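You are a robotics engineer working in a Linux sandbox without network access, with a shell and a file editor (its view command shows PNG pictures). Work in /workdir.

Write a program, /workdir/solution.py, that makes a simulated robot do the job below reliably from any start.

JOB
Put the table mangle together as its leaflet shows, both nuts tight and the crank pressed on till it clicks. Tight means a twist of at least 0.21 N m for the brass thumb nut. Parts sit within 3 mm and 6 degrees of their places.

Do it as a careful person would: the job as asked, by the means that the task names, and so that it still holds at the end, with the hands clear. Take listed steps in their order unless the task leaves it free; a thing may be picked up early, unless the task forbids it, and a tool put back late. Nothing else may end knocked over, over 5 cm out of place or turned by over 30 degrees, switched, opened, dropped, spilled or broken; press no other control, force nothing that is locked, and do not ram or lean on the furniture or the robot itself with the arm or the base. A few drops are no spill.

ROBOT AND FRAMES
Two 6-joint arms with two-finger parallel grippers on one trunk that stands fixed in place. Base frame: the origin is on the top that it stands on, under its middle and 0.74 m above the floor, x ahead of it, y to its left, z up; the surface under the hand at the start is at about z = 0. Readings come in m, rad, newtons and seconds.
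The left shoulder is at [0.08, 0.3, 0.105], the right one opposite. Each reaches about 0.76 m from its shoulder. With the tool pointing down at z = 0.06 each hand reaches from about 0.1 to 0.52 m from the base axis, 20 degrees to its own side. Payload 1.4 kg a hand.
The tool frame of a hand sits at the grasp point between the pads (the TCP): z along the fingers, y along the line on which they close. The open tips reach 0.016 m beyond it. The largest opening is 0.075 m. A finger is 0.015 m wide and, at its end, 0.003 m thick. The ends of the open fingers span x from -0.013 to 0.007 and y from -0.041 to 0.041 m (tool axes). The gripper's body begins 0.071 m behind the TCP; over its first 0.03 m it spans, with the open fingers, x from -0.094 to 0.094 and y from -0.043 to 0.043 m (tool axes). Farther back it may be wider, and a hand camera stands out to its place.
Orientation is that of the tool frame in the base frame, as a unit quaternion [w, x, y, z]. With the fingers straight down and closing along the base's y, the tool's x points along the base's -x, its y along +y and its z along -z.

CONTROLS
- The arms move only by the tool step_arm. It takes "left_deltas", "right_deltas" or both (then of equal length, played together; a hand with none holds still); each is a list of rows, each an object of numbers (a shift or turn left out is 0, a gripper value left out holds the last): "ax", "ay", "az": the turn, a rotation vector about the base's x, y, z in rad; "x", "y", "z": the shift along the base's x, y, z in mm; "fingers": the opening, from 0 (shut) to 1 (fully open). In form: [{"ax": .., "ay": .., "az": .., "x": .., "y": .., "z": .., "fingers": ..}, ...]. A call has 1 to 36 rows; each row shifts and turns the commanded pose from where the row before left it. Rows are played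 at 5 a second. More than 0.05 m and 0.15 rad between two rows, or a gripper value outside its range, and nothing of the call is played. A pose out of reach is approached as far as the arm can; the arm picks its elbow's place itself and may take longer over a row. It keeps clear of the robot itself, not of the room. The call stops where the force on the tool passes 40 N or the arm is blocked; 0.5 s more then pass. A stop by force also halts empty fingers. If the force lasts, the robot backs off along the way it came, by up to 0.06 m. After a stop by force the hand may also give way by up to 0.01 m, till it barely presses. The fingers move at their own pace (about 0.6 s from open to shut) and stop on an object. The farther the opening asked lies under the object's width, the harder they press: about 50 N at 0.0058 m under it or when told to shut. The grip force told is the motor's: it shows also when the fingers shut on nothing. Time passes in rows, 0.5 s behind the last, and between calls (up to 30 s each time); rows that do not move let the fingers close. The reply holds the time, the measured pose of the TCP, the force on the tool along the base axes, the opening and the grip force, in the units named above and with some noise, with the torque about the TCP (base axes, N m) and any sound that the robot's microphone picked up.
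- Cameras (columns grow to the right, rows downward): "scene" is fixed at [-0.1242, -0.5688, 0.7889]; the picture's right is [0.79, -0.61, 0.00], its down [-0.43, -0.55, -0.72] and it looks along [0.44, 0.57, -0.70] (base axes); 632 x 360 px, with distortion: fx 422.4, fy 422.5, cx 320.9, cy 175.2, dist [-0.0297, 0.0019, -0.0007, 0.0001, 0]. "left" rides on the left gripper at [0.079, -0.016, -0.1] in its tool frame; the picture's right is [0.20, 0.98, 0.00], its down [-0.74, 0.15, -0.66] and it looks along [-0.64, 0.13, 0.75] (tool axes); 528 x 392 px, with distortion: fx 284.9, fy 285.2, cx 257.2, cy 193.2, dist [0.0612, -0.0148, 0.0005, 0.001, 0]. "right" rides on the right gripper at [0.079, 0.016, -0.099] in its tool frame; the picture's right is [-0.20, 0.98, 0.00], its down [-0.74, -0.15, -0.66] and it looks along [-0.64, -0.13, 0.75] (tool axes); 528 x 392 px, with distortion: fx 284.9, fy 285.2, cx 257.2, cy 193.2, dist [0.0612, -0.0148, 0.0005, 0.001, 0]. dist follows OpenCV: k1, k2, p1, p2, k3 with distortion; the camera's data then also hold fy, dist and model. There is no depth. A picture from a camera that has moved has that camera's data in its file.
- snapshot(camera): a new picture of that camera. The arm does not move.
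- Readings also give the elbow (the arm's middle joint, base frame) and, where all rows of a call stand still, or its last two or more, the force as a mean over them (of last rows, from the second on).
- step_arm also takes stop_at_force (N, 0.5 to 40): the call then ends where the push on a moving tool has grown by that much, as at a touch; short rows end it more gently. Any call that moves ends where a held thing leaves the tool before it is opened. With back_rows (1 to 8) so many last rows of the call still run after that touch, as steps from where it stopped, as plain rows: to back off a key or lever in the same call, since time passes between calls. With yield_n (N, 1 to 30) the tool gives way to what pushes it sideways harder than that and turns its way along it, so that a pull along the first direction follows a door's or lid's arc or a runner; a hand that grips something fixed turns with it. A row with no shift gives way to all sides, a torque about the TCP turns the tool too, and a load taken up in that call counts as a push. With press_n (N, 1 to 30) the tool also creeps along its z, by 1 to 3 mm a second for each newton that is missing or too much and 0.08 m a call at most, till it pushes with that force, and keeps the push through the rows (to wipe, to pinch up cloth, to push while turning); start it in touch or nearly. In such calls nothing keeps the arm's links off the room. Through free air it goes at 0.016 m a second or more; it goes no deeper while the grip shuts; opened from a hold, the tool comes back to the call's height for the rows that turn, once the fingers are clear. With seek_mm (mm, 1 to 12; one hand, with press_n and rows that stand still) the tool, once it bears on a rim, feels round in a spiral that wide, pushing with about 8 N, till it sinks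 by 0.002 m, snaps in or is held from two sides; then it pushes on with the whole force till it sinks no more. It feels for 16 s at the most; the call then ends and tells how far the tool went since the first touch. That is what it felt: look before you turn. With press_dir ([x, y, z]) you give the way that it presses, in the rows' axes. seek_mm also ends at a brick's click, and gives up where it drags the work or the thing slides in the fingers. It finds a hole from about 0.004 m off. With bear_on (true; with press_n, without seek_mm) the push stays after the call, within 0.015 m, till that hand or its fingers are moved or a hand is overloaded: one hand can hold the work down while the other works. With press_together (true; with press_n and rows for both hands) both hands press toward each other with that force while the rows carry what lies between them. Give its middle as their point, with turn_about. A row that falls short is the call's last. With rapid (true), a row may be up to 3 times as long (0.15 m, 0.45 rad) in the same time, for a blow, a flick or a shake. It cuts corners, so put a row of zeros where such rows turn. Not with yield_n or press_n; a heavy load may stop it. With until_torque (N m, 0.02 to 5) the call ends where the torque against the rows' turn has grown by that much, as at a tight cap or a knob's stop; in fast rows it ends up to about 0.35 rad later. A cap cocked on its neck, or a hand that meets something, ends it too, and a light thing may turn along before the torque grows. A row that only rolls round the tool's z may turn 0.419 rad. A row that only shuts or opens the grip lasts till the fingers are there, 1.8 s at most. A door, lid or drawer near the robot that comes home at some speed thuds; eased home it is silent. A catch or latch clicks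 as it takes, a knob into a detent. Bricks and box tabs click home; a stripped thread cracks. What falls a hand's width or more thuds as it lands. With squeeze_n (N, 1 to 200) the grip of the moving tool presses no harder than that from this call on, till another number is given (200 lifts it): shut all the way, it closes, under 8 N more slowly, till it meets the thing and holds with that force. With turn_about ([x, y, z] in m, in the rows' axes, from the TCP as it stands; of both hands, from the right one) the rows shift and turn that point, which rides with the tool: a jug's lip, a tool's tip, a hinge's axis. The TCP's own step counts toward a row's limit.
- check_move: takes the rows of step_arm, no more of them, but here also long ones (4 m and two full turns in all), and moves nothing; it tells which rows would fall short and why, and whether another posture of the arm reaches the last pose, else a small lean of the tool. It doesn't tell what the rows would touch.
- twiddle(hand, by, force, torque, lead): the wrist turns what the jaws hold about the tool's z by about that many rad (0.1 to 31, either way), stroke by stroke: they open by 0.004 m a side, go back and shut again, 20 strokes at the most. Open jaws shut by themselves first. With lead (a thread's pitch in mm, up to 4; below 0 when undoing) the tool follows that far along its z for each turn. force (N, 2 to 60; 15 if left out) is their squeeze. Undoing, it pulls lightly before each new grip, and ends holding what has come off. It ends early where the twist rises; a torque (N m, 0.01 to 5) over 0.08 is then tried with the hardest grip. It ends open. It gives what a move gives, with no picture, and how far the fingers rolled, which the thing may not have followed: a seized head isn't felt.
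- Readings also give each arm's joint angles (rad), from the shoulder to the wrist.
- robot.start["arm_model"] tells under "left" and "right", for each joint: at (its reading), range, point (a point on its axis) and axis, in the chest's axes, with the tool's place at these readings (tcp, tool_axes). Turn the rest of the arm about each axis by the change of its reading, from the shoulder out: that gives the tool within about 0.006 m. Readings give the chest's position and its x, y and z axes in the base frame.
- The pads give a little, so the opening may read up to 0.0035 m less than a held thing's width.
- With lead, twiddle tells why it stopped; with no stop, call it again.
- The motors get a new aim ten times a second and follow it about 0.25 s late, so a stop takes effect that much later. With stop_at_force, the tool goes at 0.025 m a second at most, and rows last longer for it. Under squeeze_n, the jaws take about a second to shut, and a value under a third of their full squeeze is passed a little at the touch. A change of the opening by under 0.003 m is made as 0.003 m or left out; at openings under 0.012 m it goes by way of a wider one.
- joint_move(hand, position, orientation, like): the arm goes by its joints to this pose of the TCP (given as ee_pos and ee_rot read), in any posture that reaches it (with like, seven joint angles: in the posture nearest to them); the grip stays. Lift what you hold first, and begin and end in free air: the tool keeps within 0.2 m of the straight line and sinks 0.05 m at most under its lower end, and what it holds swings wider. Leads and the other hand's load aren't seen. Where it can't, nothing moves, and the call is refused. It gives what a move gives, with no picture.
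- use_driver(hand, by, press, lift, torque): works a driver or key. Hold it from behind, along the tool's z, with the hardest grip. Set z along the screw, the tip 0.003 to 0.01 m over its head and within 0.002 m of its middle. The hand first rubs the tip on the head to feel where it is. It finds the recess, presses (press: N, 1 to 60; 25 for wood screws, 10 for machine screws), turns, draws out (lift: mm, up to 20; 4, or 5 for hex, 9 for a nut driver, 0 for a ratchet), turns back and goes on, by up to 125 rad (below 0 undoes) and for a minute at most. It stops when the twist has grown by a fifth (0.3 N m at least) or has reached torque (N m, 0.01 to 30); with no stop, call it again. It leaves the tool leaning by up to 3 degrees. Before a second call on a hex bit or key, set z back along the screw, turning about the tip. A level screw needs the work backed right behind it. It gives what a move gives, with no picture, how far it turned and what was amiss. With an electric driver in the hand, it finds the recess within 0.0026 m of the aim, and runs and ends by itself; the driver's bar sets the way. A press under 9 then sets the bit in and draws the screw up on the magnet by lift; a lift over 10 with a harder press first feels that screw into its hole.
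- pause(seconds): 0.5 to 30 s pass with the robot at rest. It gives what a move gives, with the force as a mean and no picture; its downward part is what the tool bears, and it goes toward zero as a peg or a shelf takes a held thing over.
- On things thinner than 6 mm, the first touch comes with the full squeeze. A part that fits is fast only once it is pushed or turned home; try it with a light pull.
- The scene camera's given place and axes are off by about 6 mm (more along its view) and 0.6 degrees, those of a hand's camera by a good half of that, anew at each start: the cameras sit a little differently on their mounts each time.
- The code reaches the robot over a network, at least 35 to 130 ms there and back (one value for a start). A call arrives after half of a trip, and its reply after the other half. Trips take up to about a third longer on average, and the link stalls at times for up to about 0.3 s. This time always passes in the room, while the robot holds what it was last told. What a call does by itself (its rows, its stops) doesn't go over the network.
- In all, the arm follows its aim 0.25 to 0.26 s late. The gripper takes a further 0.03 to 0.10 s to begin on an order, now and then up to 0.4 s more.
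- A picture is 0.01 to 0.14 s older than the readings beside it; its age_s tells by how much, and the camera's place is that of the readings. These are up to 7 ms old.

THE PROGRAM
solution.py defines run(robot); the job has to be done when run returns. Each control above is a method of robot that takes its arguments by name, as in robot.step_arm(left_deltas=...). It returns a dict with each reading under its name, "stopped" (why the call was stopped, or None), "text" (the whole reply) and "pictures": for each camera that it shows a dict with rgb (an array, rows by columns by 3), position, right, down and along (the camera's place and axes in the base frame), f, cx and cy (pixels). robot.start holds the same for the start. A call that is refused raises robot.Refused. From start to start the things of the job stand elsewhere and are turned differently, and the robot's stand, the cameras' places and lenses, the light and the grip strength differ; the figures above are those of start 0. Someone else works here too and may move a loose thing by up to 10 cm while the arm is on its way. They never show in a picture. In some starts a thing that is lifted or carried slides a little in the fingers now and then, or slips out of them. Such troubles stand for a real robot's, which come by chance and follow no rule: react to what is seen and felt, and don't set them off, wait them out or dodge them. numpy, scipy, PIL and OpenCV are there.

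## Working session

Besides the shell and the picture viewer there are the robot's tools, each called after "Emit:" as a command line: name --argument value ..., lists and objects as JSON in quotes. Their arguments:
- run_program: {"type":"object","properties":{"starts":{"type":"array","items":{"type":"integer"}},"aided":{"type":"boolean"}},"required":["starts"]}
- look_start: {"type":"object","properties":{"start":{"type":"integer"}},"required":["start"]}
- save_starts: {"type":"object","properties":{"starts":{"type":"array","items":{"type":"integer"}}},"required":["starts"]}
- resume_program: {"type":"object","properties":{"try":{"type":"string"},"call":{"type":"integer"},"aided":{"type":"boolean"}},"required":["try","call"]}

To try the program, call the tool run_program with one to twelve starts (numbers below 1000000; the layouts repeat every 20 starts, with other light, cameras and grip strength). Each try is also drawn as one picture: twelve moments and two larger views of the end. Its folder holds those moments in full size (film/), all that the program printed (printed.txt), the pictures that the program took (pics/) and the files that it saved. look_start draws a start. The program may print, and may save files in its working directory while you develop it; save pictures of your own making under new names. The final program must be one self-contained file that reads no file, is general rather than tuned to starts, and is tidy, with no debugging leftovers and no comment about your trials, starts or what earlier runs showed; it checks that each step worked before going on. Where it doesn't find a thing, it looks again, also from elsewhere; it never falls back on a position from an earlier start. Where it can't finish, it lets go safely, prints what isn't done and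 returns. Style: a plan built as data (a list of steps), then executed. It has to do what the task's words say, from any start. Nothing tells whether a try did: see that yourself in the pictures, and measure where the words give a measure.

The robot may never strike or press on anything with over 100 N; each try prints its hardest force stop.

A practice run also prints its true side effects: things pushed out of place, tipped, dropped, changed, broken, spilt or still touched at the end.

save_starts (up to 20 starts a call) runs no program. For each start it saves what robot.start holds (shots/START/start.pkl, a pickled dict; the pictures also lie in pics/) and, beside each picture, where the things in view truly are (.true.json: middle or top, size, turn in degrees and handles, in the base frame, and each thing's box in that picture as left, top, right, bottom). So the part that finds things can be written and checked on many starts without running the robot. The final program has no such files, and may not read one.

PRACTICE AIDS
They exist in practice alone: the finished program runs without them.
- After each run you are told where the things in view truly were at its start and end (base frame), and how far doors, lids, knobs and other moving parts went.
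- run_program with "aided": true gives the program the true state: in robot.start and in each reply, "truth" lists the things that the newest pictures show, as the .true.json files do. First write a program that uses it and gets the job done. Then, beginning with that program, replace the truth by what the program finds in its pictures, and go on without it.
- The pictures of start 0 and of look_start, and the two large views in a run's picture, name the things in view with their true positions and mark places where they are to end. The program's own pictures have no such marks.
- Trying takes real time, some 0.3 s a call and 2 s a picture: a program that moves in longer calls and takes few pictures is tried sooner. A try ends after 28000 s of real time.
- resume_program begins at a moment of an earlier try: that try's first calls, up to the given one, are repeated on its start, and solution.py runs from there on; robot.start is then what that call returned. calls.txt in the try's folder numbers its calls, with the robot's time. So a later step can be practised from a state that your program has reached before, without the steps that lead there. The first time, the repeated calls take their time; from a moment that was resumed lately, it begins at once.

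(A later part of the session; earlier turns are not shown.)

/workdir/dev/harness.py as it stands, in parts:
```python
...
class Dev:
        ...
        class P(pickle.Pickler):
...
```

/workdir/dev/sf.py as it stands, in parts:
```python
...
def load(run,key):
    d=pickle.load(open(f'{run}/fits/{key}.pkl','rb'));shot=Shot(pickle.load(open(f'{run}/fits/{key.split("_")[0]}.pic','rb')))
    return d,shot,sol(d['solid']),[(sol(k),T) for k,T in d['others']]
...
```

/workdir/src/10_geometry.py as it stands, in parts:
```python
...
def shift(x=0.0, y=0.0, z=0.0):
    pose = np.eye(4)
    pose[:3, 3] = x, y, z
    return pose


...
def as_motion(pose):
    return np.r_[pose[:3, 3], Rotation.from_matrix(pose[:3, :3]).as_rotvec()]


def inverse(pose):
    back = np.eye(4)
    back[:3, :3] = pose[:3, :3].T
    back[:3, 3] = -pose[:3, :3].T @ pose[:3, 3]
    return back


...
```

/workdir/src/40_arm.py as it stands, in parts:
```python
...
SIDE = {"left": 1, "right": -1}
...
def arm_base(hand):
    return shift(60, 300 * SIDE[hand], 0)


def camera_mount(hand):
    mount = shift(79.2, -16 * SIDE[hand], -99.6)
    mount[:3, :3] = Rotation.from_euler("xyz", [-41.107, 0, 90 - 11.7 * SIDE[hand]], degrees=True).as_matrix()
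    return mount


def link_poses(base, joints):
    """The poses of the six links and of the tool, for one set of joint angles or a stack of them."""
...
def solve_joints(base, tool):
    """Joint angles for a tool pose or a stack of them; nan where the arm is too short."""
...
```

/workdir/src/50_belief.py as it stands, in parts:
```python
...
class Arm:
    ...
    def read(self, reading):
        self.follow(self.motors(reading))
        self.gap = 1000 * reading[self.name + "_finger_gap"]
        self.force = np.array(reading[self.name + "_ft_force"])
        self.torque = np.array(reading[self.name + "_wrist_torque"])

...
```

```bash
cd /workdir; grep -v "       match\|       tried" runs/023_start6/log.txt | awk '/#411 l pressure/{f=1} f' | cut -c1-260 | head -40
```

```text
    #411 l pressure block sup 0.63 n 162 fit [-3.7  0.6 -0.7] [ 0.1 -0.1 -2.2] d 145
      play #412 l 3 off [-0.2  0.5 -1. ] dq [-0.03 -0.07  0.37 -0.13 -0.11 -0.25] push [-1 -1  1 -1 -1  1] c [-0.03  0.16  0.06 -0.07 -0.27  0.1 ] w [0.13 0.28 0.2  0.13 0.17 0.2 ] F [  1.1 -10.6   1. ] W 0.00
    #413 l frame sup 0.62 n 276 fit [-0.2 -0.7  1. ] [-0.1 -0.3 -0. ] d 443
    #413 l pressure block sup 0.65 n 120 fit [-2.7  0.3  0.9] [ 0.4 -0.6 -1.2] d 139
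      play #414 l 1 off [ 0.1  1.  -2.3] dq [ 0.    0.11  0.29 -0.09 -0.14 -0.01] push [-1 -1  1 -1 -1  1] c [-0.02  0.08  0.   -0.09 -0.27  0.09] w [0.13 0.29 0.2  0.14 0.17 0.2 ] F [ 1.3 -9.3  0.6] W 0.00
      play #415 l 1 off [-0.5  1.3  0.2] dq [ 0.    0.19 -0.52  0.8   0.05 -0.01] push [-1 -1 -1  1  1  1] c [-0.02  0.09 -0.01 -0.19 -0.3   0.12] w [0.13 0.29 0.2  0.12 0.16 0.2 ] F [-0.8  1.4 -0.5] W 0.00
      play #416 l 1 off [-0.2  0.6 -0.4] dq [-0.   -0.1   0.25 -0.07  0.02  0.16] push [-1 -1  1 -1  1  1] c [-0.02  0.09 -0.03 -0.2  -0.3   0.13] w [0.13 0.29 0.2  0.12 0.16 0.2 ] F [-1.3  7.3 -0.8] W 0.00
      play #418 l 9 off [ 0.3 -0.8  2. ] dq [-0.01 -0.3   0.26 -0.47 -0.06  0.4 ] push [ 1  1 -1  1  1  1] c [-0.09  0.12 -0.   -0.14 -0.3   0.11] w [0.13 0.3  0.2  0.13 0.17 0.2 ] F [-0.4  2.3  0. ] W 0.19
TROUBLE #419 fit the left pressure block: SVD did not converge 
 Traceback (most recent call last):
  File "numpy/random/_generator.pyx", line 3918, in numpy.random._generator.Generator.multivariate_normal
numpy.linalg.LinAlgError: SVD did not converge

TROUBLE #419 fit the left pressure block: 'x' must be finite, check for nan or inf values 
 Traceback (most recent call last):
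  File "solution.py", line 2271, in unwedge
    if space.clearance(arm.joints, arm.gap, arm.burden) < 2 and arm.room(arm.solve(raised)) > 0.02:
       ~~~~~~~~~~~~~~~^^^^^^^^^^^^^^^^^^^^^^^^^^^^^^^^^
  File "solution.py", line 1074, in clearance
    near = self.tree.query(centres[:, group], distance_upper_bound=FAR + radii[group].max())[0]
           ~~~~~~~~~~~~~~~^^^^^^^^^^^^^^^^^^^^^^^^^^^^^^^^^^^^^^^^^^^^^^^^^^^^^^^^^^^^^^^^^^
  File "scipy/spatial/_ckdtree.pyx", line 794, in scipy.spatial._ckdtree.cKDTree.query
ValueError: 'x' must be finite, check for nan or inf values

TROUBLE #419 fit the left pressure block: 'x' must be finite, check for nan or inf values 
 Traceback (most recent call last):
  File "solution.py", line 2271, in unwedge
    if space.clearance(arm.joints, arm.gap, arm.burden) < 2 and arm.room(arm.solve(raised)) > 0.02:
       ~~~~~~~~~~~~~~~^^^^^^^^^^^^^^^^^^^^^^^^^^^^^^^^^
  File "solution.py", line 1074, in clearance
    near = self.tree.query(centres[:, group], distance_upper_bound=FAR + radii[group].max())[0]
           ~~~~~~~~~~~~~~~^^^^^^^^^^^^^^^^^^^^^^^^^^^^^^^^^^^^^^^^^^^^^^^^^^^^^^^^^^^^^^^^^^
  File "scipy/spatial/_ckdtree.pyx", line 794, in scipy.spatial._ckdtree.cKDTree.query
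ValueError: 'x' must be finite, check for nan or inf values
```

```bash
cd /workdir; cat src/40_arm.py; grep -n "multivariate_normal" -B12 -A12 src/30_vision.py
```

```text
# ----------------------------------------------------------------------------
# The arm: kinematics and shape. Joints: base, shoulder, elbow, pitch, yaw, roll.
# ----------------------------------------------------------------------------

SIDE = {"left": 1, "right": -1}
UPPER, FORE, BEND = 264.0, math.hypot(245, 60), math.atan2(60, 245)
LINKS = np.array([(0, 0, 0), (20, 0, 105), (0, 0, UPPER), (-60, 0, 245), (0, 0, 74), (0, 0, 0), (44, 0, 166.4)])
AXES = (2, 1, 1, 1, 0, 2)
LOWEST = np.array([-2.58, -1.535, 0.035, -1.535, -1.535, -2.059])
HIGHEST = np.array([2.58, 2.059, 3.054, 1.535, 1.535, 2.059])
FULL_GAP, TIP = 75.0, 15.0


def arm_base(hand):
    return shift(60, 300 * SIDE[hand], 0)


def camera_mount(hand):
    mount = shift(79.2, -16 * SIDE[hand], -99.6)
    mount[:3, :3] = Rotation.from_euler("xyz", [-41.107, 0, 90 - 11.7 * SIDE[hand]], degrees=True).as_matrix()
    return mount


def link_poses(base, joints):
    """The poses of the six links and of the tool, for one set of joint angles or a stack of them."""
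    joints = np.asarray(joints, float)
    cos, sin = np.cos(joints), np.sin(joints)
    pose, poses = base, []
    for k, axis in enumerate(AXES):
        i, j = (axis + 1) % 3, (axis + 2) % 3
        step = np.tile(shift(*LINKS[k]), joints.shape[:-1] + (1, 1))
        step[..., i, i] = step[..., j, j] = cos[..., k]
        step[..., j, i], step[..., i, j] = sin[..., k], -sin[..., k]
        pose = pose @ step
        poses.append(pose)
    return poses + [pose @ shift(*LINKS[6])]


def solve_joints(base, tool):
    """Joint angles for a tool pose or a stack of them; nan where the arm is too short."""
    tool = inverse(base) @ tool
    wrist = tool[..., :3, 3] - tool[..., :3, :3] @ LINKS[6]
    swing = np.arctan2(wrist[..., 1], wrist[..., 0])
    cos, sin = np.cos(swing)[..., None], np.sin(swing)[..., None]
    out, side = cos * tool[..., 0, :] + sin * tool[..., 1, :], cos * tool[..., 1, :] - sin * tool[..., 0, :]
    pitch = np.arctan2(out[..., 2], tool[..., 2, 2]) % (2 * math.pi)
    far = np.hypot(wrist[..., 0], wrist[..., 1]) - LINKS[1, 0] - LINKS[4, 2] * np.sin(pitch)
    high = wrist[..., 2] - LINKS[1, 2] - LINKS[4, 2] * np.cos(pitch)
    cosine = (far ** 2 + high ** 2 - UPPER ** 2 - FORE ** 2) / (2 * UPPER * FORE)
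    elbow = np.arccos(np.where(np.abs(cosine) < 1, cosine, np.nan))
    shoulder = np.arctan2(far, high) - np.arctan2(FORE * np.sin(elbow), UPPER + FORE * np.cos(elbow))
    return np.stack([swing, shoulder, elbow + BEND, pitch - shoulder - elbow - BEND,
                     -np.arcsin(np.clip(side[..., 2], -1, 1)), np.arctan2(side[..., 0], side[..., 1])], -1)


def joint_room(joints):
    """How far the joints are from their limits, the stretched arm and the wrist's dead point."""
    room = np.minimum(joints - LOWEST, HIGHEST - joints).min(-1)
    room = np.minimum(room, np.minimum(joints[..., 2] - BEND - 0.3, 1.4 - np.abs(joints[..., 4])))
    return np.nan_to_num(room, nan=-9.0)


def finger_pieces(side, gap):
    def section(z, near, outer):
        part = (9.8 - z) / 66.8
        return [(x, y, z) for x in (near, -6 - 62 * part) for y in (-0.8 + 3.9 * part, outer)]

    tip = [(x, y, z) for x, z in ((7.9, 13.2), (-6, 9.8)) for y in (-0.8, 2.4)]
    knee, root = section(-13, 7.7, 7.2), section(-55.1, 7.9, 24.5)
    foot = [(x, y, -64) for x in (7.9, -68) for y in (4.1, 24.5)]
    return [Hull((np.array(corners) + gap / 2 * Y) * (1, side, 1), "grey") for corners in (tip + knee, knee + root + foot)]


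@lru_cache(maxsize=None)
def fingers_solid(gap):
    return Solid(finger_pieces(1, gap) + finger_pieces(-1, gap), 2.5)


OWN_PALM = Solid([box((-94, 12), (-75, 75), (-110, -62), "grey")], 50)
WRIST = Solid([box((-96, 12), (-45, 45), (-95, -62), "grey"), Rod((-44, 0, -95), (-44, 0, -200), 36, "grey"),
               Rod((-15, 0, -114), (100, 0, -108), 22, "grey")], 50)


def finger_balls():
    """Balls (x, y, z, radius) that fill the finger whose pad lies at y = 0."""
    balls = []
    for z, far, radius in ((13, -8, 2), (9.5, -11, 2), (5.5, -14, 2.3), (1, -17, 2.7), (-5, -22, 3.2), (-12, -28, 3.8),
                           (-21, -36, 5.5), (-32, -50, 8), (-45, -76, 10.5), (-59, -98, 13.5)):
        balls += [(x, radius, z, radius) for x in spread(far + radius, 8 - radius, 1.7 * radius)]
    return np.array(balls)


def ball_row(start, end, radius):
    count = int(np.linalg.norm(np.subtract(end, start)) / radius) + 2
    return [(*point, radius) for point in np.linspace(start, end, count)]


FINGER_BALLS = finger_balls()
LINK_BALLS = {
    1: np.array(ball_row((0, 0, 110), (0, 0, 215), 36) + [(0, 0, UPPER, 48)]),
    2: np.array(ball_row((-60, 0, 40), (-60, 0, 245), 33) + [(-55, 0, 30, 44)]),
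    3: np.array(ball_row((0, 0, 0), (-45, 0, 40), 36) + [(-66, 0, 74, 42)]),
    5: np.array(ball_row((0, 0, 0), (0, 0, 60), 36)),
}
BASE_BALLS = np.array(ball_row((0, 0, 20), (0, 0, 70), 44) + [(20, y, 105, 38) for y in (-14, 14)])


@lru_cache(maxsize=None)
def hand_balls(hand, gap):
    palm = [(x, y, -80, 13) for x in spread(-83, -1, 21) for y in spread(-31, 31, 23)]
    camera = camera_mount(hand)
    bracket = ball_row((-15, 0, -116), camera[:3, 3] - 14 * camera[:3, 2], 11) + [(*apply(camera, -12 * Z), 19)]
    fingers = [(FINGER_BALLS + (0, gap / 2, 0, 0)) * (1, s, 1, 1) for s in BOTH]
    return np.vstack([*fingers, palm, bracket])
207-            target, worth = pick_peaks(places, peaks, slope @ change, spread)
208-            weight = worth / (1 + ((target - slope @ change) / (0.55 * spread)) ** 2) ** 2
209-            information = slope.T @ (slope * weight[:, None]) / 0.7 ** 2
210-            change = np.linalg.solve(information + prior, slope.T @ (weight * target) / 0.7 ** 2 - prior @ values)
211-        support = float((worth * (np.abs(target - slope @ change) < 1.1)).mean())
212-        values = values + change
213-    return Fit(values, information, support, count)
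214-
215-
216-def best_fit(shot, solid, pose, covariance, others, enough):
217-    """Fit a solid's pose from several beginnings, till enough of its edges are found."""
218-    most, fits = 700 + 500 * (solid is FRAME), []
219:    for start in (None, *np.random.default_rng(0).multivariate_normal(np.zeros(6), covariance, 5)):
220-        fits.append(fit_edges(shot, lambda v: [(solid, pose @ motion(v))], covariance, others, start, most=most))
221-        if fits[-1].support > enough or fits[0].count < FEW_EDGES:
222-            break
223-    return max(fits, key=lambda fit: fit.support * (fit.count >= FEW_EDGES) * min(1, fit.count / (0.7 * fits[0].count + 1)))
224-
225-
226-def search_peaks(peaks, reach, slope, root, values, prior, generator):
227-    """Random search for the change of the values that lays most edges on steps."""
228-    rows = generator.permutation(len(peaks))[:260]
229-    peaks, slope = peaks[rows].astype(np.float32), slope[rows]
230-    changes = generator.normal(size=(1500, len(values))) @ root.T
231-    changes[0] = 0
```

```bash
cd /workdir; tail -4 runs/023_start6/calls.txt | cut -c1-300; ls runs/023_start6/pics | tail -4; cat runs/023_start6/pics/$(ls runs/023_start6/pics | grep json | tail -1); tail -3 runs/023_start6/stiff.txt; tail -22 runs/023_start6/log.txt | cut -c1-150 | grep thing; sed -n 1,60p src/30_vision.py
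```

```text
416 874.2 s step_arm
417 876.0 s step_arm
418 878.4 s step_arm
419 878.5 s snapshot
461_left.json
461_left.png
467_left.json
467_left.png
{"position": [0.1773, -0.2171, 0.0816], "right": [-0.092, 0.9885, -0.1199], "down": [-0.0803, 0.1127, 0.9904], "along": [0.9926, 0.1008, 0.0691], "f": 284.9, "cx": 257.2, "cy": 193.2, "fy": 285.2, "dist": [0.0612, -0.0148, 0.0005, 0.001, 0], "model": "radial", "age_s": 0.025}left -1.3122089019626586 1.057523111185808 0.6890199147587033 1.0607367703142483 -0.8870009403617624 -1.102208555009642 -1.3098303904937105 1.0651875231705459 0.6821577444046353 1.0749155789255593 -0.8840430079274025 -1.1085503489182449 -0.8 1.4 -0.5 -0.01 -0.05 0.01
left -1.3120419258276215 1.057497465574375 0.6961611113028412 1.054291435635202 -0.8871878671246418 -1.10182607385281 -1.3112944412862513 1.0602248720461873 0.6957049943623964 1.0598430538340993 -0.8850410623048384 -1.1043909632335966 -1.3 7.3 -0.8 -0.02 0.01 -0.01
left -1.306299431855012 1.1322111816801306 0.395973053398853 1.2813274042419651 -0.8898170371732519 -1.0957828180755353 -1.3056219301456007 1.124137671607671 0.4030622876935549 1.2782597379346399 -0.884039832867286 -1.0939329694911921 -0.4 2.3 0.0 0.01 -0.02 0.02
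   thing frame [455.4 115.5  -0. ] [ 0.   0.  -6.4]
   thing roller rest [251.9 117.7   0. ] [ 0.   0.  -0.3]
   thing feed board [358.6 353.9   2.6] [ -0.   -0.2 -91.1]
   thing feed board [358.6 353.9   2.6] [ -0.   -0.2 -91.1]
   thing nut [ 412.7 -275.1    1.5] [   0.    0. -139.]
   thing nut [ 413.1 -202.5    1.2] [ -0.1   0.  -85.7]
   thing spring [ 360.8 -274.7    2.1] [ -0.1  -0.1 122.7]
   thing spring [ 360.5 -202.7    1.8] [  0.   -0.  -15.6]
   thing crank [ 451.9 -199.2   11.8] [-0.2 -0.  -1.2]
   thing top beam [360.2 528.9   3.1] [ -0.2   0.3 -90.8]
   thing bearing [   0. -124.   34.] [ -0.   0. 180.]
   thing bearing [  0. 124.  34.] [0. 0. 0.]
   thing wooden roller [ 0.  0. 58.] [ -0.  150.1   0. ]
   thing rubber roller [  0.   0. 102.] [  0.  149.8   0. ]
   thing pressure block [   0. -124.  102.] [ -0.   0. 180.]


# ----------------------------------------------------------------------------
# Pictures, and fitting solids to the edges in them
# ----------------------------------------------------------------------------

# hue from, hue to (degrees), saturation from, saturation to
COLOURS = {
    "green": (88, 175, 0.09, 2.0),
    "blue": (205, 235, 0.30, 2.0),
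    "wood": (20, 58, 0.14, 0.78),
    "bronze": (6, 100, 0.20, 2.0),
    "handle": (6, 40, 0.28, 2.0),
    "brass": (28, 105, 0.28, 2.0),
    "metal": (12, 62, 0.52, 2.0),
    "red": (-18, 11, 0.45, 2.0),
    "white": (-180, 180, -1.0, 0.30),
    "steel": (-180, 180, -1.0, 0.45),
    "grey": (-180, 180, -1.0, 0.16),
}
NEUTRAL = ("white", "steel", "grey")
GRIPPER_TINT = np.array([1.03, 1.0, 0.97], np.float32)
PROFILE_STEP = 0.5
FEW_EDGES = 15

Edges = namedtuple("Edges", "points owners pixels normals inner outer")


def sample(image, pixels):
    pixels = pixels.astype(np.float32)
    return cv2.remap(image, pixels[..., 0], pixels[..., 1], cv2.INTER_LINEAR,
                     borderMode=cv2.BORDER_REPLICATE)


class Shot:
    """A picture freed of distortion and colour cast, and its camera's pose as read."""

    def __init__(self, picture, on_hand=True):
        self.focal = np.array([picture["f"], picture.get("fy", picture["f"])])
        self.centre = np.array([picture["cx"], picture["cy"]])
        matrix = np.array([[self.focal[0], 0, self.centre[0]], [0, self.focal[1], self.centre[1]], [0, 0, 1]])
        rgb = np.asarray(picture["rgb"], np.float32)
        self.size = np.array(rgb.shape[1::-1])
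        maps = cv2.initUndistortRectifyMap(matrix, np.array(picture.get("dist", np.zeros(5)), float), None,
                                           matrix, rgb.shape[1::-1], cv2.CV_32FC1)
        covered = (maps[0] >= 0) & (maps[0] <= self.size[0] - 1) & (maps[1] >= 0) & (maps[1] <= self.size[1] - 1)
        self.margin = cv2.distanceTransform(np.pad(covered, 1).astype(np.uint8), cv2.DIST_L2, 3)[1:-1, 1:-1]
        if on_hand:
            body = rgb[-22:, 200:-200].reshape(-1, 3).mean(0)
            rgb = rgb * np.clip(body.mean() * GRIPPER_TINT / body, 0.85, 1.18)
        self.rgb = np.clip(cv2.remap(rgb, *maps, cv2.INTER_CUBIC, borderMode=cv2.BORDER_REPLICATE), 0, 290)
        smooth = cv2.GaussianBlur(self.rgb, (0, 0), 0.6)
        red, green, blue = smooth[..., 0], smooth[..., 1], smooth[..., 2]
        self.tone = np.dstack([(red + 2 * green + blue) / 4, 0.7 * (red - green), 0.35 * (red + green) - 0.7 * blue])
        self.hsv = cv2.cvtColor(cv2.GaussianBlur(self.rgb, (0, 0), 0.9) + 3, cv2.COLOR_RGB2HSV)
        self.masks = {}
        self.read = np.eye(4)
        axes = np.array([picture["right"], picture["down"], picture["along"]]).T
        self.read[:3, :3] = Rotation.from_matrix(axes).as_matrix()
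        self.read[:3, 3] = 1000 * np.asarray(picture["position"])
```

```bash
cd /workdir; export OMP_NUM_THREADS=1; cat dev/lib.py | head -20; cat > /tmp/a.py <<'E'
exec(open('/workdir/dev/lib.py').read())
import json,pickle,glob
np.set_printoptions(precision=3,suppress=True)
p=json.load(open('runs/023_start6/pics/467_left.json'));print(p)
T=np.eye(4);T[:3,:3]=Rotation.from_matrix(np.array([p['right'],p['down'],p['along']]).T).as_matrix();T[:3,3]=1000*np.array(p['position'])
tool=T@inverse(camera_mount('left'));print(tool,solve_joints(arm_base('left'),tool))
q=np.array([-1.3056219301456007,1.124137671607671,0.4030622876935549,1.2782597379346399,-0.884039832867286,-1.0939329694911921])
print(link_poses(arm_base('left'),q)[-1])
for s in (0,3,6,9):
    st=pickle.load(open('shots/%d/start.pkl'%s,'rb'))
    for h in SIDE:
        w,x,y,z=st[h+'_ee_rot'];P=shift(*1000*np.array(st[h+'_ee_pos']));P[:3,:3]=Rotation.from_quat([x,y,z,w]).as_matrix()
        p=st['pictures'][h];T[:3,:3]=Rotation.from_matrix(np.array([p['right'],p['down'],p['along']]).T).as_matrix();T[:3,3]=1000*np.array(p['position'])
        print(s,h,as_motion(inverse(camera_mount(h))@inverse(P)@T),p['f'])
E
python3 /tmp/a.py
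```

```text
import sys,pickle,time,json,glob
for _f in sorted(glob.glob('/workdir/src/[0-9]*.py')): exec(compile(open(_f).read(),_f,'exec'))
np.set_printoptions(precision=2,suppress=True,linewidth=170)
def canvas(shot,sc=1,gamma=.75): return cv2.resize((255*np.clip(shot.rgb[::-1,::-1,::-1]/255,0,1)**gamma).astype(np.uint8),None,fx=sc,fy=sc,interpolation=cv2.INTER_CUBIC)
def draw(shot,items,sc=2,crop=None,gamma=.75):
    im=canvas(shot,sc,gamma)
    for e in items:
        if not len(e.points): continue
        pl,pk=edge_profiles(shot,e,5);t,w=pick_peaks(pl,pk,np.zeros(len(pl)),1.5)
        for u,tt,ww in zip(shot.size-1-e.pixels,t,w):
            c=(255,0,255) if ww>.3 and abs(tt)<.8 else ((0,255,255) if ww>.3 else (255,255,0))
            q=np.round((u+.5)*sc-.5).astype(int);im[max(q[1],0):q[1]+1+(sc>1.6),max(q[0],0):q[0]+1+(sc>1.6)]=c
    if crop is not None: im=im[int(crop[1]*sc):int(crop[3]*sc),int(crop[0]*sc):int(crop[2]*sc)]
    return im
def tile(ims,cols,out='/workdir/v/a.png'):
    ims=list(ims);h=max(i.shape[0] for i in ims); w=max(i.shape[1] for i in ims)
    ims=[cv2.copyMakeBorder(i,0,h-i.shape[0],0,w-i.shape[1],0) for i in ims]
    while len(ims)%cols: ims.append(np.zeros_like(ims[0]))
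    cv2.imwrite(out,np.vstack([np.hstack(ims[i:i+cols]) for i in range(0,len(ims),cols)]))
def cov(*s): return np.diag(np.square(s))
{'position': [0.1773, -0.2171, 0.0816], 'right': [-0.092, 0.9885, -0.1199], 'down': [-0.0803, 0.1127, 0.9904], 'along': [0.9926, 0.1008, 0.0691], 'f': 284.9, 'cx': 257.2, 'cy': 193.2, 'fy': 285.2, 'dist': [0.0612, -0.0148, 0.0005, 0.001, 0], 'model': 'radial', 'age_s': 0.025}
[[  -0.598    0.03     0.801  304.916]
 [   0.052    0.999    0.002 -205.092]
 [  -0.8      0.043   -0.599   85.939]
 [   0.       0.       0.       1.   ]] [-1.305    nan    nan    nan -0.884 -1.094]
[[  -0.598    0.03     0.801  304.5  ]
 [   0.052    0.999    0.001 -203.9  ]
 [  -0.8      0.042   -0.599   85.   ]
 [   0.       0.       0.       1.   ]]
0 left [ 0.001  0.001 -0.794  0.     0.001  0.002] 284.9
0 right [-0.172  0.245  0.701  0.001  0.001  0.001] 284.9
3 left [ 0.093  0.628  0.07   0.001 -0.     0.001] 284.9
3 right [-0.003 -0.674 -0.013  0.002 -0.001 -0.001] 284.9
6 left [-1.061  0.807 -0.299  0.    -0.     0.   ] 284.9
6 right [ 1.729 -0.121  0.847  0.001 -0.001  0.001] 284.9
9 left [-0.066  0.966  0.094  0.001  0.     0.001] 284.9
9 right [ 0.601 -1.155 -0.264  0.002 -0.001  0.   ] 284.9
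```

```bash
cd /workdir; grep -v "      play\|       match\|       tried\|frame sup" runs/023_start6/log.txt | awk '/STEP 3/{f=1} /STEP 4/{f=0} f' | cut -c1-220 | head -70; cat src/35_table.py; cat dev/ss.py
```

```text
STEP 3 find the parts #45 t108
   SIGHT #48 left 0.2s [('rubber roller', '1.22', (289, 119, 32))]
    #48 l rubber roller sup 0.80 n 271 fit [-0.  -2.7 -3.1] [-0.3  0.   0. ] d 387
   SIGHT #48 left 5.1s [('feed board', '1.20', (358, 354, 2)), ('feed board', '1.18', (358, 354, 2)), ('wooden roller', '1.01', (213, 121, 32))]
    #48 l feed board sup 0.86 n 326 fit [-0.1 -0.5  2.6] [ 0.1 -0.7 -0. ] d 332
    #48 l feed board sup 0.91 n 270 fit [-0.1 -0.5  2.5] [ 0.1 -0.7 -0. ] d 332
    #48 l wooden roller sup 0.59 n 164 fit [0.6 1.8 2.2] [-0.1  0.  -0. ] d 394
   SIGHT #50 left 1.3s []
   SIGHT #53 right 3.8s [('nut', '1.26', (412, -274, 2)), ('nut', '1.25', (413, -202, 2)), ('spring', '1.24', (360, -274, 1)), ('spring', '1.15', (361, -202, 1)), ('crank', '1.10', (451, -198, 12)), ('pressure block', '1
    #53 r nut sup 0.89 n 113 fit [-2.2  1.  -3.7] [-0.2  0.9  0. ] d 326
    #53 r nut sup 0.89 n 114 fit [-1.7  2.5 -5. ] [-1.5 -0.4 -0. ] d 343
    #53 r spring sup 0.85 n 120 fit [ 0.5  3.8 10.9] [-3.3  0.8  0. ] d 304
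    #53 r spring sup 0.74 n 121 fit [-2.2 -3.7  7.4] [ 0.8 -0.7 -0. ] d 322
    #53 r crank sup 0.63 n 308 fit [ 1.6  0.8 -2.6] [-0.8 -0.1 -0.2] d 355
    #53 r pressure block sup 0.79 n 112 fit [-1.  -0.7 -4.8] [ 0.4  0.5 -0.4] d 289
   SIGHT #56 left 1.1s [('pressure block', '0.99', (548, 405, 2))]
    #56 l pressure block sup 0.67 n 180 fit [ 1.4 -0.6 -2.4] [-2.1 -0.   0.1] d 371
   SIGHT #59 left 0.2s [('top beam', '1.11', (359, 529, 2)), ('top beam', '1.10', (359, 529, 2))]
    #59 l top beam sup 0.81 n 427 fit [2.1 0.6 2.7] [-0.4  0.3 -0.1] d 318
   SIGHT #61 left 0.1s []
   SIGHT #64 right 0.6s []
   SIGHT #67 left 1.2s []
   SIGHT #70 left 0.0s []
   SIGHT #72 left 0.0s []
   SIGHT #74 left 0.0s []
   SIGHT #77 right 0.3s []
   SIGHT #80 left 0.1s []
   SIGHT #83 right 1.1s []
CHECKPOINT 4 call 83 t 239
   TRUTH wooden roller 2.6 0.3 [211.6 119.5  32.4] [-0.1 -0.   0.3]
   TRUTH rubber roller 1.0 0.3 [287.4 117.6  31.5] [-0.3 -0.   0.1]
   TRUTH pressure block 3.2 1.3 [ 307.9 -275.3    1.5] [   0.1   -0.1 -178.7]
   TRUTH pressure block 655.6 88.8 [544.4 406.7   1.9] [-0.2 -0.2 91.2]
   TRUTH spring 3.4 0.1 [ 362.6 -274.8    2.2] [ -0.1  -0.1 123.1]
   TRUTH spring 2.8 0.0 [ 361.6 -202.9    1.9] [  0.   -0.  -15.2]
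   TRUTH top beam 3.9 0.7 [355.  528.4   3.1] [ -0.2   0.3 -90.4]
   TRUTH nut 3.6 0.0 [ 414.4 -274.7    1.6] [   0.     0.  -138.5]
   TRUTH nut 3.8 0.1 [ 414.2 -202.2    1.4] [ -0.1   0.  -85.2]
   TRUTH feed board 1.6 0.4 [355.3 353.5   2.6] [ -0.   -0.2 -90.6]
   TRUTH feed board 1.6 0.4 [355.3 353.5   2.6] [  0.   -0.2 -90.6]
   TRUTH crank 6.1 0.7 [ 453.  -198.6   11.9] [-0.2 -0.  -0.7]
['frame 2/0.4', 'MISSING bearing', 'MISSING bearing', 'pressure block 656/89', 'crank 6/1']


# ----------------------------------------------------------------------------
# The table top as a map
# ----------------------------------------------------------------------------

CELL = 10.0


class Ground:
    """Which cells of the table show its bare top in a picture of the whole scene."""

    xs, ys = np.arange(20, 621, CELL), np.arange(-640, 801, CELL)
    cells = np.stack(np.meshgrid(xs, ys, [0.0], indexing="ij"), -1)[:, :, 0]

    def __init__(self, shot):
        seen = apply(inverse(shot.read), self.cells)
        shown = shot.shows(seen)
        colours = np.log(sample(cv2.GaussianBlur(shot.rgb, (0, 0), 0.8), shot.project(seen)) + 8)
        level = colours.mean(-1)
        features = np.dstack([(colours - level[..., None]) / 0.06, level / 0.4])
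        some = features[shown][::7]
        usual = some[(cdist(some, some) < 0.7).sum(1).argmax()]
        self.bare = shown & (np.linalg.norm(features - usual, axis=2) < 1.3)
        self.covered = shown & ~self.bare
        self.room = CELL * cv2.distanceTransform(np.pad(self.bare, 1).astype(np.uint8), cv2.DIST_L2, 5)[1:-1, 1:-1]

    def flat_at(self, points):
        rows, columns = (np.clip(np.round((points[..., k] - line[0]) / CELL).astype(int), 0, len(line) - 1)
                         for k, line in enumerate((self.xs, self.ys)))
        return self.room[rows, columns] > 20

    def spots(self):
        """Points well inside the bare parts, some way apart."""
        order = np.argsort(-np.minimum(self.room, 60), axis=None, kind="stable")[:(self.room > 38).sum()]
        spots = [np.full(3, np.inf)]
        for point in self.cells.reshape(-1, 3)[order]:
            if 110 < point[0] < 540 and cdist([point], spots).min() > 55:
                spots.append(point)
        return np.array(spots)[1:]


def nearness(point, scatter):
    """Weights for the cells that fall off with the distance from a point."""
    return np.exp(-0.5 * ((Ground.cells[..., :2] - point[:2]) ** 2).sum(-1) / scatter ** 2)
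# ss.py run cols scale [n..] : the scan pictures
exec(open('/workdir/dev/lib.py').read())
run='/workdir/runs/'+sys.argv[1];cols,sc=int(sys.argv[2]),float(sys.argv[3]);ims=[]
fs=sorted(glob.glob(run+'/scans/*_0.pkl'),key=lambda f:int(f.split('/')[-1].split('_')[0]))
for f in fs:
    n=f.split('/')[-1].split('_')[0]
    if sys.argv[4:] and n not in sys.argv[4:]: continue
    d=pickle.load(open(f,'rb'));im=canvas(Shot(d['pic']),sc);cv2.putText(im,n+d['hand'][0],(3,14),0,.5,(255,255,255));ims.append(im)
tile(ims,cols)
```

```bash
cd /workdir; export OMP_NUM_THREADS=1; python3 dev/ss.py 023_start6 4 0.7 48 50 53 56 59 61 64 67 70 72 74 77 80 83; grep "match\|tried\|SIGHT" runs/023_start6/log.txt | awk '/SIGHT #50/{f=1} /SIGHT #53/{f=0} f' | grep -i "block\|bearing" | cut -c1-150
```

```text
       match bearing 0 [ 410.1 -274.6    2. ] [  -0.    -0.  -151.7] full 0.81 contrast 0.57
       match bearing 1 [ 415.5 -261.9    9.5] [89.8  7.5  7.5] full 0.71 contrast 0.54
       match bearing 2 [ 426.3 -272.9   15.5] [ 13.3 -89.3  13.3] full 0.81 contrast 0.57
       match bearing 3 [ 417.9 -272.4   26. ] [  31.6 -177.2   -0. ] full 0.81 contrast 0.60
       match bearing 0 [ 515.3 -262.1    2. ] [  -0.   -0. -149.] full 0.61 contrast 0.40
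       match bearing 1 [ 508.4 -262.6    9.5] [44.7 98.2 98.2] full 0.69 contrast 0.38
       match bearing 2 [ 524.1 -259.9   15.5] [ 15.3 -89.1  15.3] full 0.56 contrast 0.39
       match bearing 3 [ 516.6 -257.9   26. ] [162.4 -77.6  -0. ] full 0.68 contrast 0.37
       match bearing 0 [ 410.3 -203.5    2. ] [  -0.    -0.  -128.4] full 0.78 contrast 0.53
       match bearing 1 [ 405.8 -204.5    9.5] [51.5 91.6 91.6] full 0.68 contrast 0.53
       match bearing 2 [ 426.1 -197.1   15.5] [ 24.4 -87.6  24.4] full 0.78 contrast 0.54
       match bearing 3 [ 417.1 -198.4   26. ] [  66.2 -167.4   -0. ] full 0.79 contrast 0.58
       match bearing 0 [229.3  -3.9   6. ] [ -0.   -0.  -96.3] full 0.40 contrast 0.12
       tried bearing [ 406.5 -273.9    2. ] [  -0.    -0.  -143.1] sup 0.28 bonus 0.35
       tried bearing [ 413.2 -263.2    9.5] [90.   0.7  0.7] sup 0.32 bonus 0.27
       tried bearing [ 403.1 -270.5   15.5] [124.7  -5.6 124.7] sup 0.27 bonus 0.29
       tried bearing [ 416.9 -266.6   26. ] [  30.8 -177.3   -0. ] sup 0.28 bonus 0.30
       tried bearing [ 520.8 -262.4    2. ] [  -0.    -0.  -146.7] sup 0.21 bonus 0.26
       tried bearing [ 506.8 -264.4    9.5] [53.  90.1 90.1] sup 0.32 bonus 0.19
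       tried bearing [ 509.8 -269.7   15.5] [-111.8  -27.6 -111.8] sup 0.22 bonus 0.19
       tried bearing [ 512.9 -260.8   26. ] [157.9 -86.5  -0. ] sup 0.25 bonus 0.19
       tried bearing [ 406.9 -205.1    2. ] [  -0.    -0.  -118.4] sup 0.27 bonus 0.33
       tried bearing [ 405.7 -208.     9.5] [46.5 96.6 96.6] sup 0.33 bonus 0.27
       tried bearing [ 432.2 -196.7   15.5] [ 25.3 -87.4  25.3] sup 0.33 bonus 0.27
       tried bearing [ 413.4 -194.    26. ] [  61.4 -169.2   -0. ] sup 0.30 bonus 0.29
       match pressure block 0 [ 308.7 -268.8    2. ] [  0.    0.  165.2] full 0.61 contrast 0.49
       match pressure block 1 [ 309.2 -265.2    9.5] [90.  -1.7 -1.7] full 0.59 contrast 0.37
       match pressure block 2 [ 294.4 -273.8   15.5] [125.6  -3.6 125.6] full 0.55 contrast 0.37
       match pressure block 0 [ 410.1 -314.1    2. ] [ 0.   0.  -0.1] full 0.41 contrast 0.30
       match pressure block 2 [ 425.7 -314.2   15.5] [  0. -90.   0.] full 0.41 contrast 0.31
       match pressure block 0 [ 300.8 -201.     2. ] [ 0.   0.  81.1] full 0.66 contrast 0.52
       match pressure block 1 [ 308.7 -198.7    9.5] [  9.4 122.7 122.7] full 0.49 contrast 0.36
       match pressure block 2 [ 293.4 -197.6   15.5] [124.3  -6.2 124.3] full 0.58 contrast 0.40
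       match pressure block 0 [ 501.4 -308.1    2. ] [ 0.   0.  85.6] full 0.63 contrast 0.40
       match pressure block 1 [ 528.6 -304.     9.5] [ 67.7 -71.7 -71.7] full 0.65 contrast 0.41
       match pressure block 2 [ 503.3 -292.6   15.5] [ 74.5 -65.7  74.5] full 0.60 contrast 0.44
       match pressure block 0 [ 416.  -247.5    2. ] [ 0.   0.  61.4] full 0.51 contrast 0.30
       match pressure block 1 [ 449.8 -241.     9.5] [ 68.5 -70.6 -70.6] full 0.51 contrast 0.27
       match pressure block 2 [ 407.5 -240.9   15.5] [124.  -7. 124.] full 0.59 contrast 0.31
       match pressure block 0 [ 476.1 -184.9    2. ] [ 0.   0.  93.1] full 0.87 contrast 0.45
       match pressure block 1 [ 470.6 -188.7    9.5] [50.5 92.6 92.6] full 0.88 contrast 0.44
       match pressure block 2 [ 465.2 -176.3   15.5] [ 93.  -50.2  93. ] full 0.90 contrast 0.41
       match pressure block 0 [342.9 -32.5   2. ] [ 0.   0.  68.4] full 0.77 contrast 0.37
       match pressure block 1 [350.7 -48.5   9.5] [  15.2 -119.6 -119.6] full 0.84 contrast 0.43
       match pressure block 2 [336.8 -31.7  15.5] [102.6 -39.7 102.6] full 0.75 contrast 0.44
       match pressure block 0 [ 528.2 -115.7    2. ] [  0.    0.  -34.2] full 0.41 contrast 0.20
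       match pressure block 1 [ 546.5 -107.6    9.5] [ 85.1 -34.7 -34.7] full 0.49 contrast 0.19
       match pressure block 2 [ 540.9 -112.5   15.5] [ 43.1 -82.3  43.1] full 0.50 contrast 0.21
       tried pressure block [ 306.3 -274.2    2. ] [  -0.    -0.  -178.9] sup 0.70 bonus 0.31
       tried pressure block [ 308.8 -264.5    9.5] [90.   0.6  0.6] sup 0.40 bonus 0.19
       tried pressure block [ 293.1 -274.6   15.5] [-126.6   -1.5 -126.6] sup 0.58 bonus 0.19
       tried pressure block [ 302.8 -195.9    2. ] [ 0.   0.  83.8] sup 0.38 bonus 0.32
       tried pressure block [ 293.3 -202.2   15.5] [-126.7   -1.2 -126.7] sup 0.60 bonus 0.20
       tried pressure block [ 499.9 -310.1    2. ] [ 0.   0.  88.9] sup 0.41 bonus 0.26
       tried pressure block [ 492.8 -310.2    9.5] [67.8 71.5 71.5] sup 0.31 bonus 0.21
       tried pressure block [ 499.  -323.6   15.5] [-70.3 -68.6 -70.3] sup 0.32 bonus 0.22
       tried pressure block [ 422.2 -242.8    2. ] [ 0.  0. 67.] sup 0.16 bonus 0.21
       tried pressure block [ 451.3 -241.3    9.5] [ 73.5 -62.2 -62.2] sup 0.13 bonus 0.13
       tried pressure block [ 428.4 -238.7   15.5] [-18.5 -88.6 -18.5] sup 0.18 bonus 0.16
       tried pressure block [ 481.2 -180.3    2. ] [ 0.   0.  90.8] sup 0.26 bonus 0.28
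       tried pressure block [ 493.6 -168.1    9.5] [ 82.4 -42.9 -42.9] sup 0.19 bonus 0.22
       tried pressure block [ 482.5 -191.2   15.5] [-34.9 -85.  -34.9] sup 0.21 bonus 0.20
       tried pressure block [344.2 -31.8   2. ] [ 0.   0.  62.2] sup 0.12 bonus 0.25
       tried pressure block [342.  -16.7   9.5] [89.3 13.4 13.4] sup 0.12 bonus 0.21
       tried pressure block [330.8 -36.5  15.5] [104.3 -37.6 104.3] sup 0.07 bonus 0.22
       tried pressure block [ 524.3 -136.6   15.5] [-94.  -49.2 -94. ] sup 0.04 bonus 0.10
```

View /workdir/v/a.png

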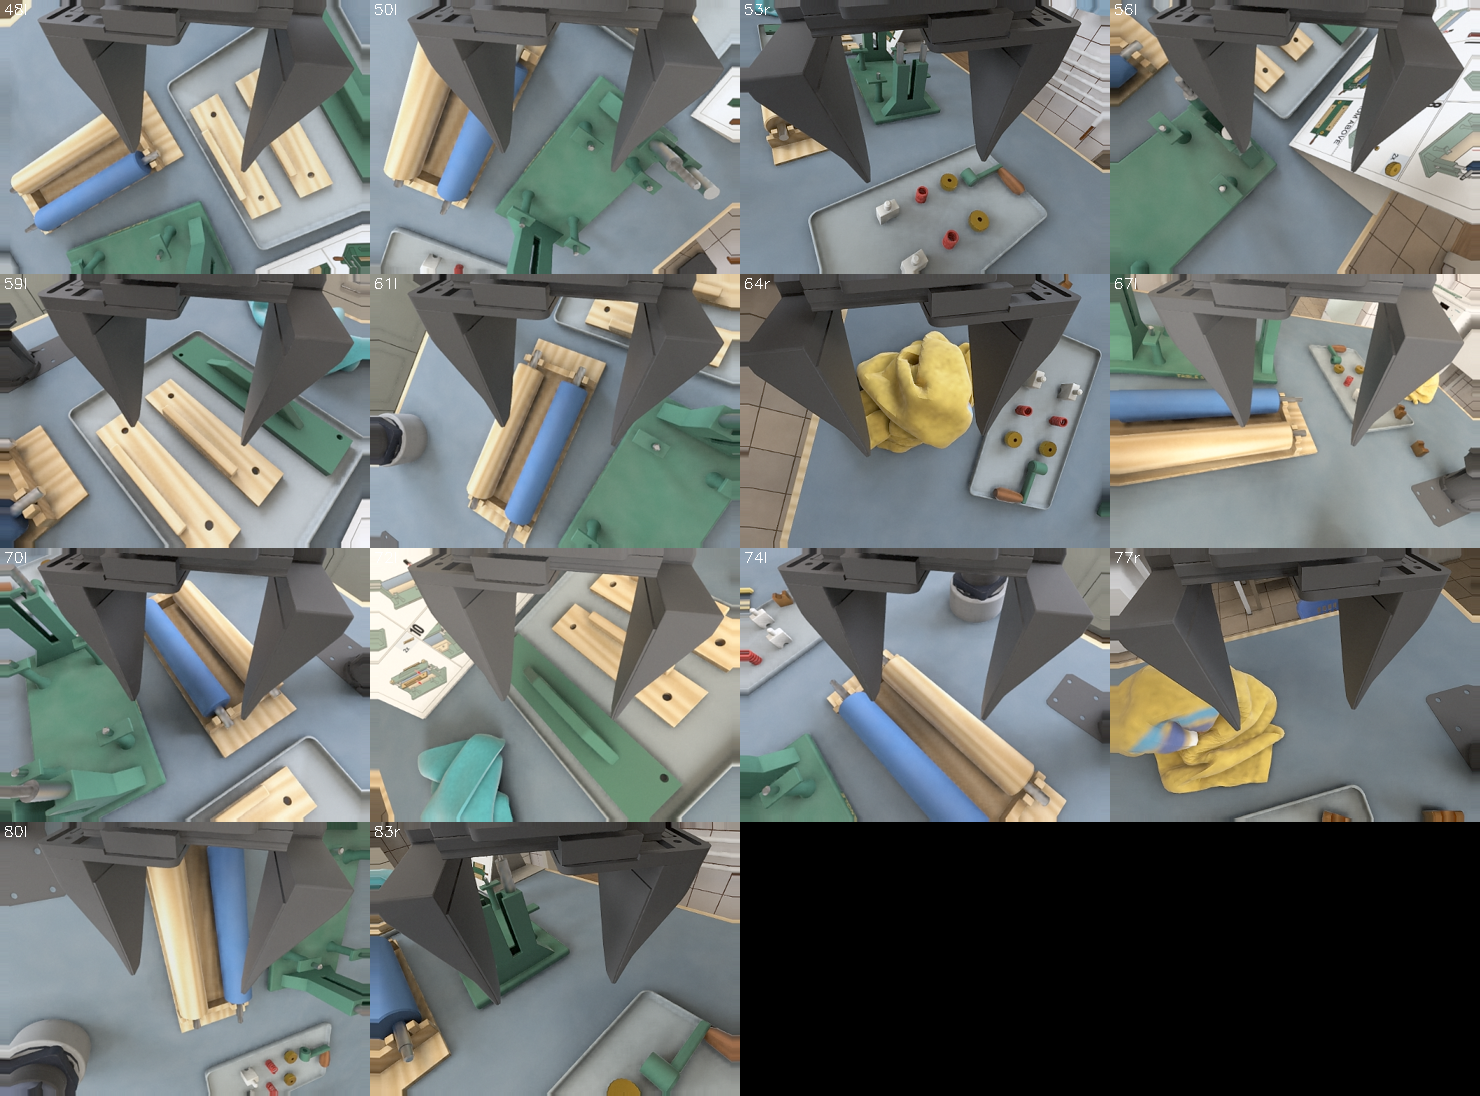

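```bash
cd /workdir; f(){ grep -v "      play\|       match\|       tried\|frame sup\|^  File\|^    [a-z~^]\|Traceback\|^$\|run_path\|^   *[~^]" runs/$1/log.txt; }; f 023_start11 | grep "TRUTH\|SIGHT.*block\|STEP\|TROUBLE" | cut -c1-200 | sed -n 1,40p; echo; f 023_start4 | grep "TRUTH spring\|SIGHT.*spring\|STEP\|TROUBLE" | cut -c1-260
```

```text
STEP 0 fold the arms back #0 t0
STEP 1 find the frame #14 t17
STEP 2 take the measure of the arms #19 t33
STEP 3 find the parts #41 t98
   SIGHT #74 right 1.2s [('pressure block', '0.92', (307, -189, 2))]
   SIGHT #78 right 0.3s [('pressure block', '0.95', (303, -261, 2))]
   TRUTH bearing 6.9 1.4 [ 247.8 -166.1    1.3] [ -0.    0.  176.4]
   TRUTH wooden roller 0.6 0.3 [219.2  52.2  31.5] [ 0.  -0.   0.7]
   TRUTH rubber roller 0.5 0.3 [295.1  52.8  31.7] [-0.  -0.   0.7]
   TRUTH pressure block 2.4 0.6 [ 306.7 -190.7    1.8] [-0.1  0.  -2.5]
   TRUTH pressure block 2.4 0.3 [ 302.5 -262.6    1.7] [  0.1   0.1 177.3]
   TRUTH spring 3.5 0.1 [ 359.3 -262.1    2.2] [ -0.1  -0.1 124.6]
   TRUTH spring 4.3 0.1 [ 362.3 -188.8    2.2] [ -0.1  -0.1 133. ]
   TRUTH top beam 45.4 0.4 [340.7 529.3   2. ] [  0.2   0.1 -79.3]
   TRUTH nut 4.8 0.0 [ 410.3 -269.9    1.6] [   0.     0.  -120.6]
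   TRUTH nut 4.2 0.0 [ 413.4 -197.1    1.5] [ 0.   0.  20.9]
   TRUTH feed board 3.4 0.1 [328.  348.    2.7] [  0.1   0.  -79.1]
   TRUTH feed board 21.3 0.1 [334.7 432.1   2.3] [  0.    0.1 -79. ]
   TRUTH crank 4.1 0.2 [ 452.  -196.    12.5] [-0.  -0.1 -2.8]
STEP 4 fit the right bearing #85 t224
STEP 5 fit the left bearing #123 t278
TROUBLE #174 fit the left bearing: the bearing is not where it was 
STEP 6 fit the wooden roller #227 t483
STEP 7 fit the rubber roller #274 t546
STEP 8 fit the right pressure block #317 t604
   SIGHT #320 right 0.1s [('pressure block', '0.95', (315, -189, 1))]
STEP 9 fit the left pressure block #356 t653
   SIGHT #362 right 1.5s [('pressure block', '0.97', (303, -262, 2))]
   SIGHT #379 right 1.0s [('pressure block', '0.98', (305, -261, 2))]
   SIGHT #385 right 1.1s [('pressure block', '0.95', (303, -261, 2))]
TROUBLE #387 fit the left pressure block: the pressure block is not to be found 
   SIGHT #409 left 1.6s [('pressure block', '0.91', (609, 308, 15))]
TROUBLE #453 fit the left pressure block: the pressure block is not to be found 
TROUBLE #491 fit the left pressure block: the pressure block is not to be found 
TROUBLE #537 fit the left pressure block: the pressure block is not to be found 
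TROUBLE #575 fit the left pressure block: the pressure block is not to be found 
TROUBLE #616 fit the left pressure block: the pressure block is not to be found 
TROUBLE #656 fit the left pressure block: the pressure block is not to be found 

STEP 0 fold the arms back #0 t0
STEP 1 find the frame #14 t17
STEP 2 take the measure of the arms #16 t22
STEP 3 find the parts #41 t87
   SIGHT #43 right 3.7s [('wooden roller', '1.27', (163, -112, 32)), ('spring', '1.14', (326, -433, 1))]
   SIGHT #45 right 1.6s [('spring', '1.31', (324, -357, 1)), ('nut', '1.13', (377, -357, 2))]
   TRUTH spring 4.5 0.0 [ 327.4 -432.9    1.9] [ 0.  -0.  32.8]
   TRUTH spring 1.9 0.1 [ 325.5 -357.7    2.3] [-0.1  0.  57.6]
STEP 4 fit the right bearing #76 t211
STEP 5 fit the left bearing #129 t284
TROUBLE #171 fit the left bearing: the bearing is not to be found 
TROUBLE #213 fit the left bearing: the bearing is not to be found 
STEP 6 fit the wooden roller #300 t736
STEP 7 fit the rubber roller #345 t813
STEP 8 fit the right pressure block #391 t877
STEP 9 fit the left pressure block #426 t933
STEP 10 fit the right spring #516 t1115
   SIGHT #522 right 0.1s [('spring', '1.16', (323, -357, 1))]
   SIGHT #526 right 0.1s [('spring', '1.07', (323, -357, 1))]
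   SIGHT #530 right 0.1s [('spring', '0.93', (324, -357, 1))]
TROUBLE #532 fit the right spring: the spring is not to be found 
   SIGHT #534 right 0.2s [('spring', '1.10', (326, -429, 1)), ('spring', '1.01', (326, -430, 1))]
STEP 11 fit the left spring #566 t1202
TROUBLE #599 fit the left spring: the spring is not to be found 
TROUBLE #632 fit the left spring: the spring is not to be found 
   SIGHT #636 right 0.1s [('spring', '0.91', (325, -358, 1))]
TROUBLE #671 fit the left spring: the spring is not to be found 
TROUBLE #704 fit the left spring: the spring is not to be found 
TROUBLE #740 fit the left spring: the spring is not to be found 
TROUBLE #775 fit the left spring: the spring is not to be found 
TROUBLE #806 fit the left spring: the spring is not to be found 
```

```bash
cd /workdir; export OMP_NUM_THREADS=1; sed -n '/STEP 10/,/TROUBLE #532/p' runs/023_start4/log.txt | grep -v "      play\|frame sup" | cut -c1-150 | head -30;  sed -n '/STEP 9/,/SIGHT #362/p' runs/023_start11/log.txt | grep -v "      play\|frame sup\|match" | cut -c1-150 | head -12; python3 dev/ss.py 023_start4 4 0.7 519 520 522 524 526 528 530 532; cp v/a.png v/b.png;  python3 dev/ss.py 023_start11 4 0.7 359 360 362 364 365 381 382 387; python3 -c "
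import cv2,numpy as np
a,b=cv2.imread('v/b.png'),cv2.imread('v/a.png');cv2.imwrite('v/a.png',np.vstack([a,b]))"
```

```text
STEP 10 fit the right spring #516 t1115
       match spring 0 [ 325.4 -352.2    1.7] [  0.    0.  -37.4] full 0.86 contrast 0.63
       match spring 1 [ 326.7 -330.9    9.8] [ 65.3 -71.7  65.3] full 0.80 contrast 0.66
       tried spring [ 325.  -356.4    1.7] [  0.    0.  -37.4] sup 0.49 bonus 0.37
       tried spring [ 327.2 -335.6    9.8] [ 65.5 -71.6  65.5] sup 0.43 bonus 0.33
       tried spring [ 325.  -357.1    2.2] [-0.1  0.  57.4] sup 0.50 bonus 0.36
   SIGHT #520 right 0.1s []
       match spring 0 [ 323.8 -357.2    1.7] [ 0.   0.  93.9] full 0.88 contrast 0.80
       match spring 1 [ 334.5 -341.8    9.8] [ 40.9 -83.1  40.9] full 0.57 contrast 0.49
       tried spring [ 323.6 -357.2    1.7] [ 0.   0.  93.9] sup 0.80 bonus 0.46
   SIGHT #522 right 0.1s [('spring', '1.16', (323, -357, 1))]
    #522 r spring sup 0.84 n 112 fit [-2.7  0.8 11.4] [-0.6 -2.4  0. ] d 254
       match spring 0 [ 325.6 -363.     1.7] [  0.    0.  135.2] full 0.90 contrast 0.64
       match spring 1 [ 325.2 -381.8    9.8] [-70.9 -68.3 -70.9] full 0.88 contrast 0.72
       tried spring [ 325.5 -359.8    1.7] [  0.    0.  135.2] sup 0.46 bonus 0.38
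       tried spring [ 324.6 -379.     9.8] [-71.3 -68.  -71.3] sup 0.52 bonus 0.36
       tried spring [ 326.3 -359.9    2.3] [ 0.1 -0.1 93.9] sup 0.43 bonus 0.36
   SIGHT #524 right 0.1s []
       match spring 0 [ 323.6 -358.3    1.7] [  -0.    -0.  -156.5] full 0.86 contrast 0.79
       match spring 1 [ 318.9 -341.1    9.8] [ 75.5 -65.   75.5] full 0.53 contrast 0.48
       tried spring [ 323.4 -357.2    1.7] [  -0.    -0.  -156.5] sup 0.82 bonus 0.46
   SIGHT #526 right 0.1s [('spring', '1.07', (323, -357, 1))]
    #526 r spring sup 0.87 n 88 fit [-1.7 -0.9  9.4] [ 0.8 -0.8  0. ] d 251
       match spring 0 [ 329.3 -354.1    1.7] [  -0.    -0.  -107.4] full 0.92 contrast 0.65
       match spring 1 [ 344.6 -338.9    9.8] [ 33.7 -85.3  33.7] full 0.87 contrast 0.70
       tried spring [ 326.9 -356.2    1.7] [  -0.    -0.  -107.4] sup 0.54 bonus 0.38
       tried spring [ 343.3 -343.1    9.8] [ 31.2 -86.   31.2] sup 0.50 bonus 0.35
       tried spring [ 326.4 -356.8    2.2] [  -0.    -0.1 -156.6] sup 0.53 bonus 0.36
   SIGHT #528 right 0.2s []
       match spring 0 [ 325.  -357.4    1.7] [  0.    0.  173.4] full 0.90 contrast 0.73
STEP 9 fit the left pressure block #356 t653
       tried pressure block [ 314.9 -271.3    2. ] [  0.    0.  162.4] sup 0.31 bonus 0.23
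       tried pressure block [ 301.3 -267.1   15.5] [120.6 -13.4 120.6] sup 0.41 bonus 0.21
       tried pressure block [ 395.2 -292.4    2. ] [  0.    0.  165.4] sup 0.31 bonus 0.20
       tried pressure block [ 393.5 -298.2    9.5] [73.  63.2 63.2] sup 0.19 bonus 0.17
       tried pressure block [ 375.4 -287.2   15.5] [119.5 -15.3 119.5] sup 0.28 bonus 0.16
       tried pressure block [ 357.1 -290.4    2. ] [  0.    0.  115.7] sup 0.20 bonus 0.18
       tried pressure block [ 365.5 -284.8   15.5] [119.7 -14.9 119.7] sup 0.35 bonus 0.13
       tried pressure block [ 307.8 -265.4    1.6] [  0.1   0.1 178. ] sup 0.50 bonus 0.36
   SIGHT #360 right 0.7s []
       tried pressure block [ 303.1 -262.7    2. ] [ 0.   0.  -2.3] sup 0.70 bonus 0.37
       tried pressure block [ 290.  -261.8   15.5] [126.2  -2.4 126.2] sup 0.57 bonus 0.28
```

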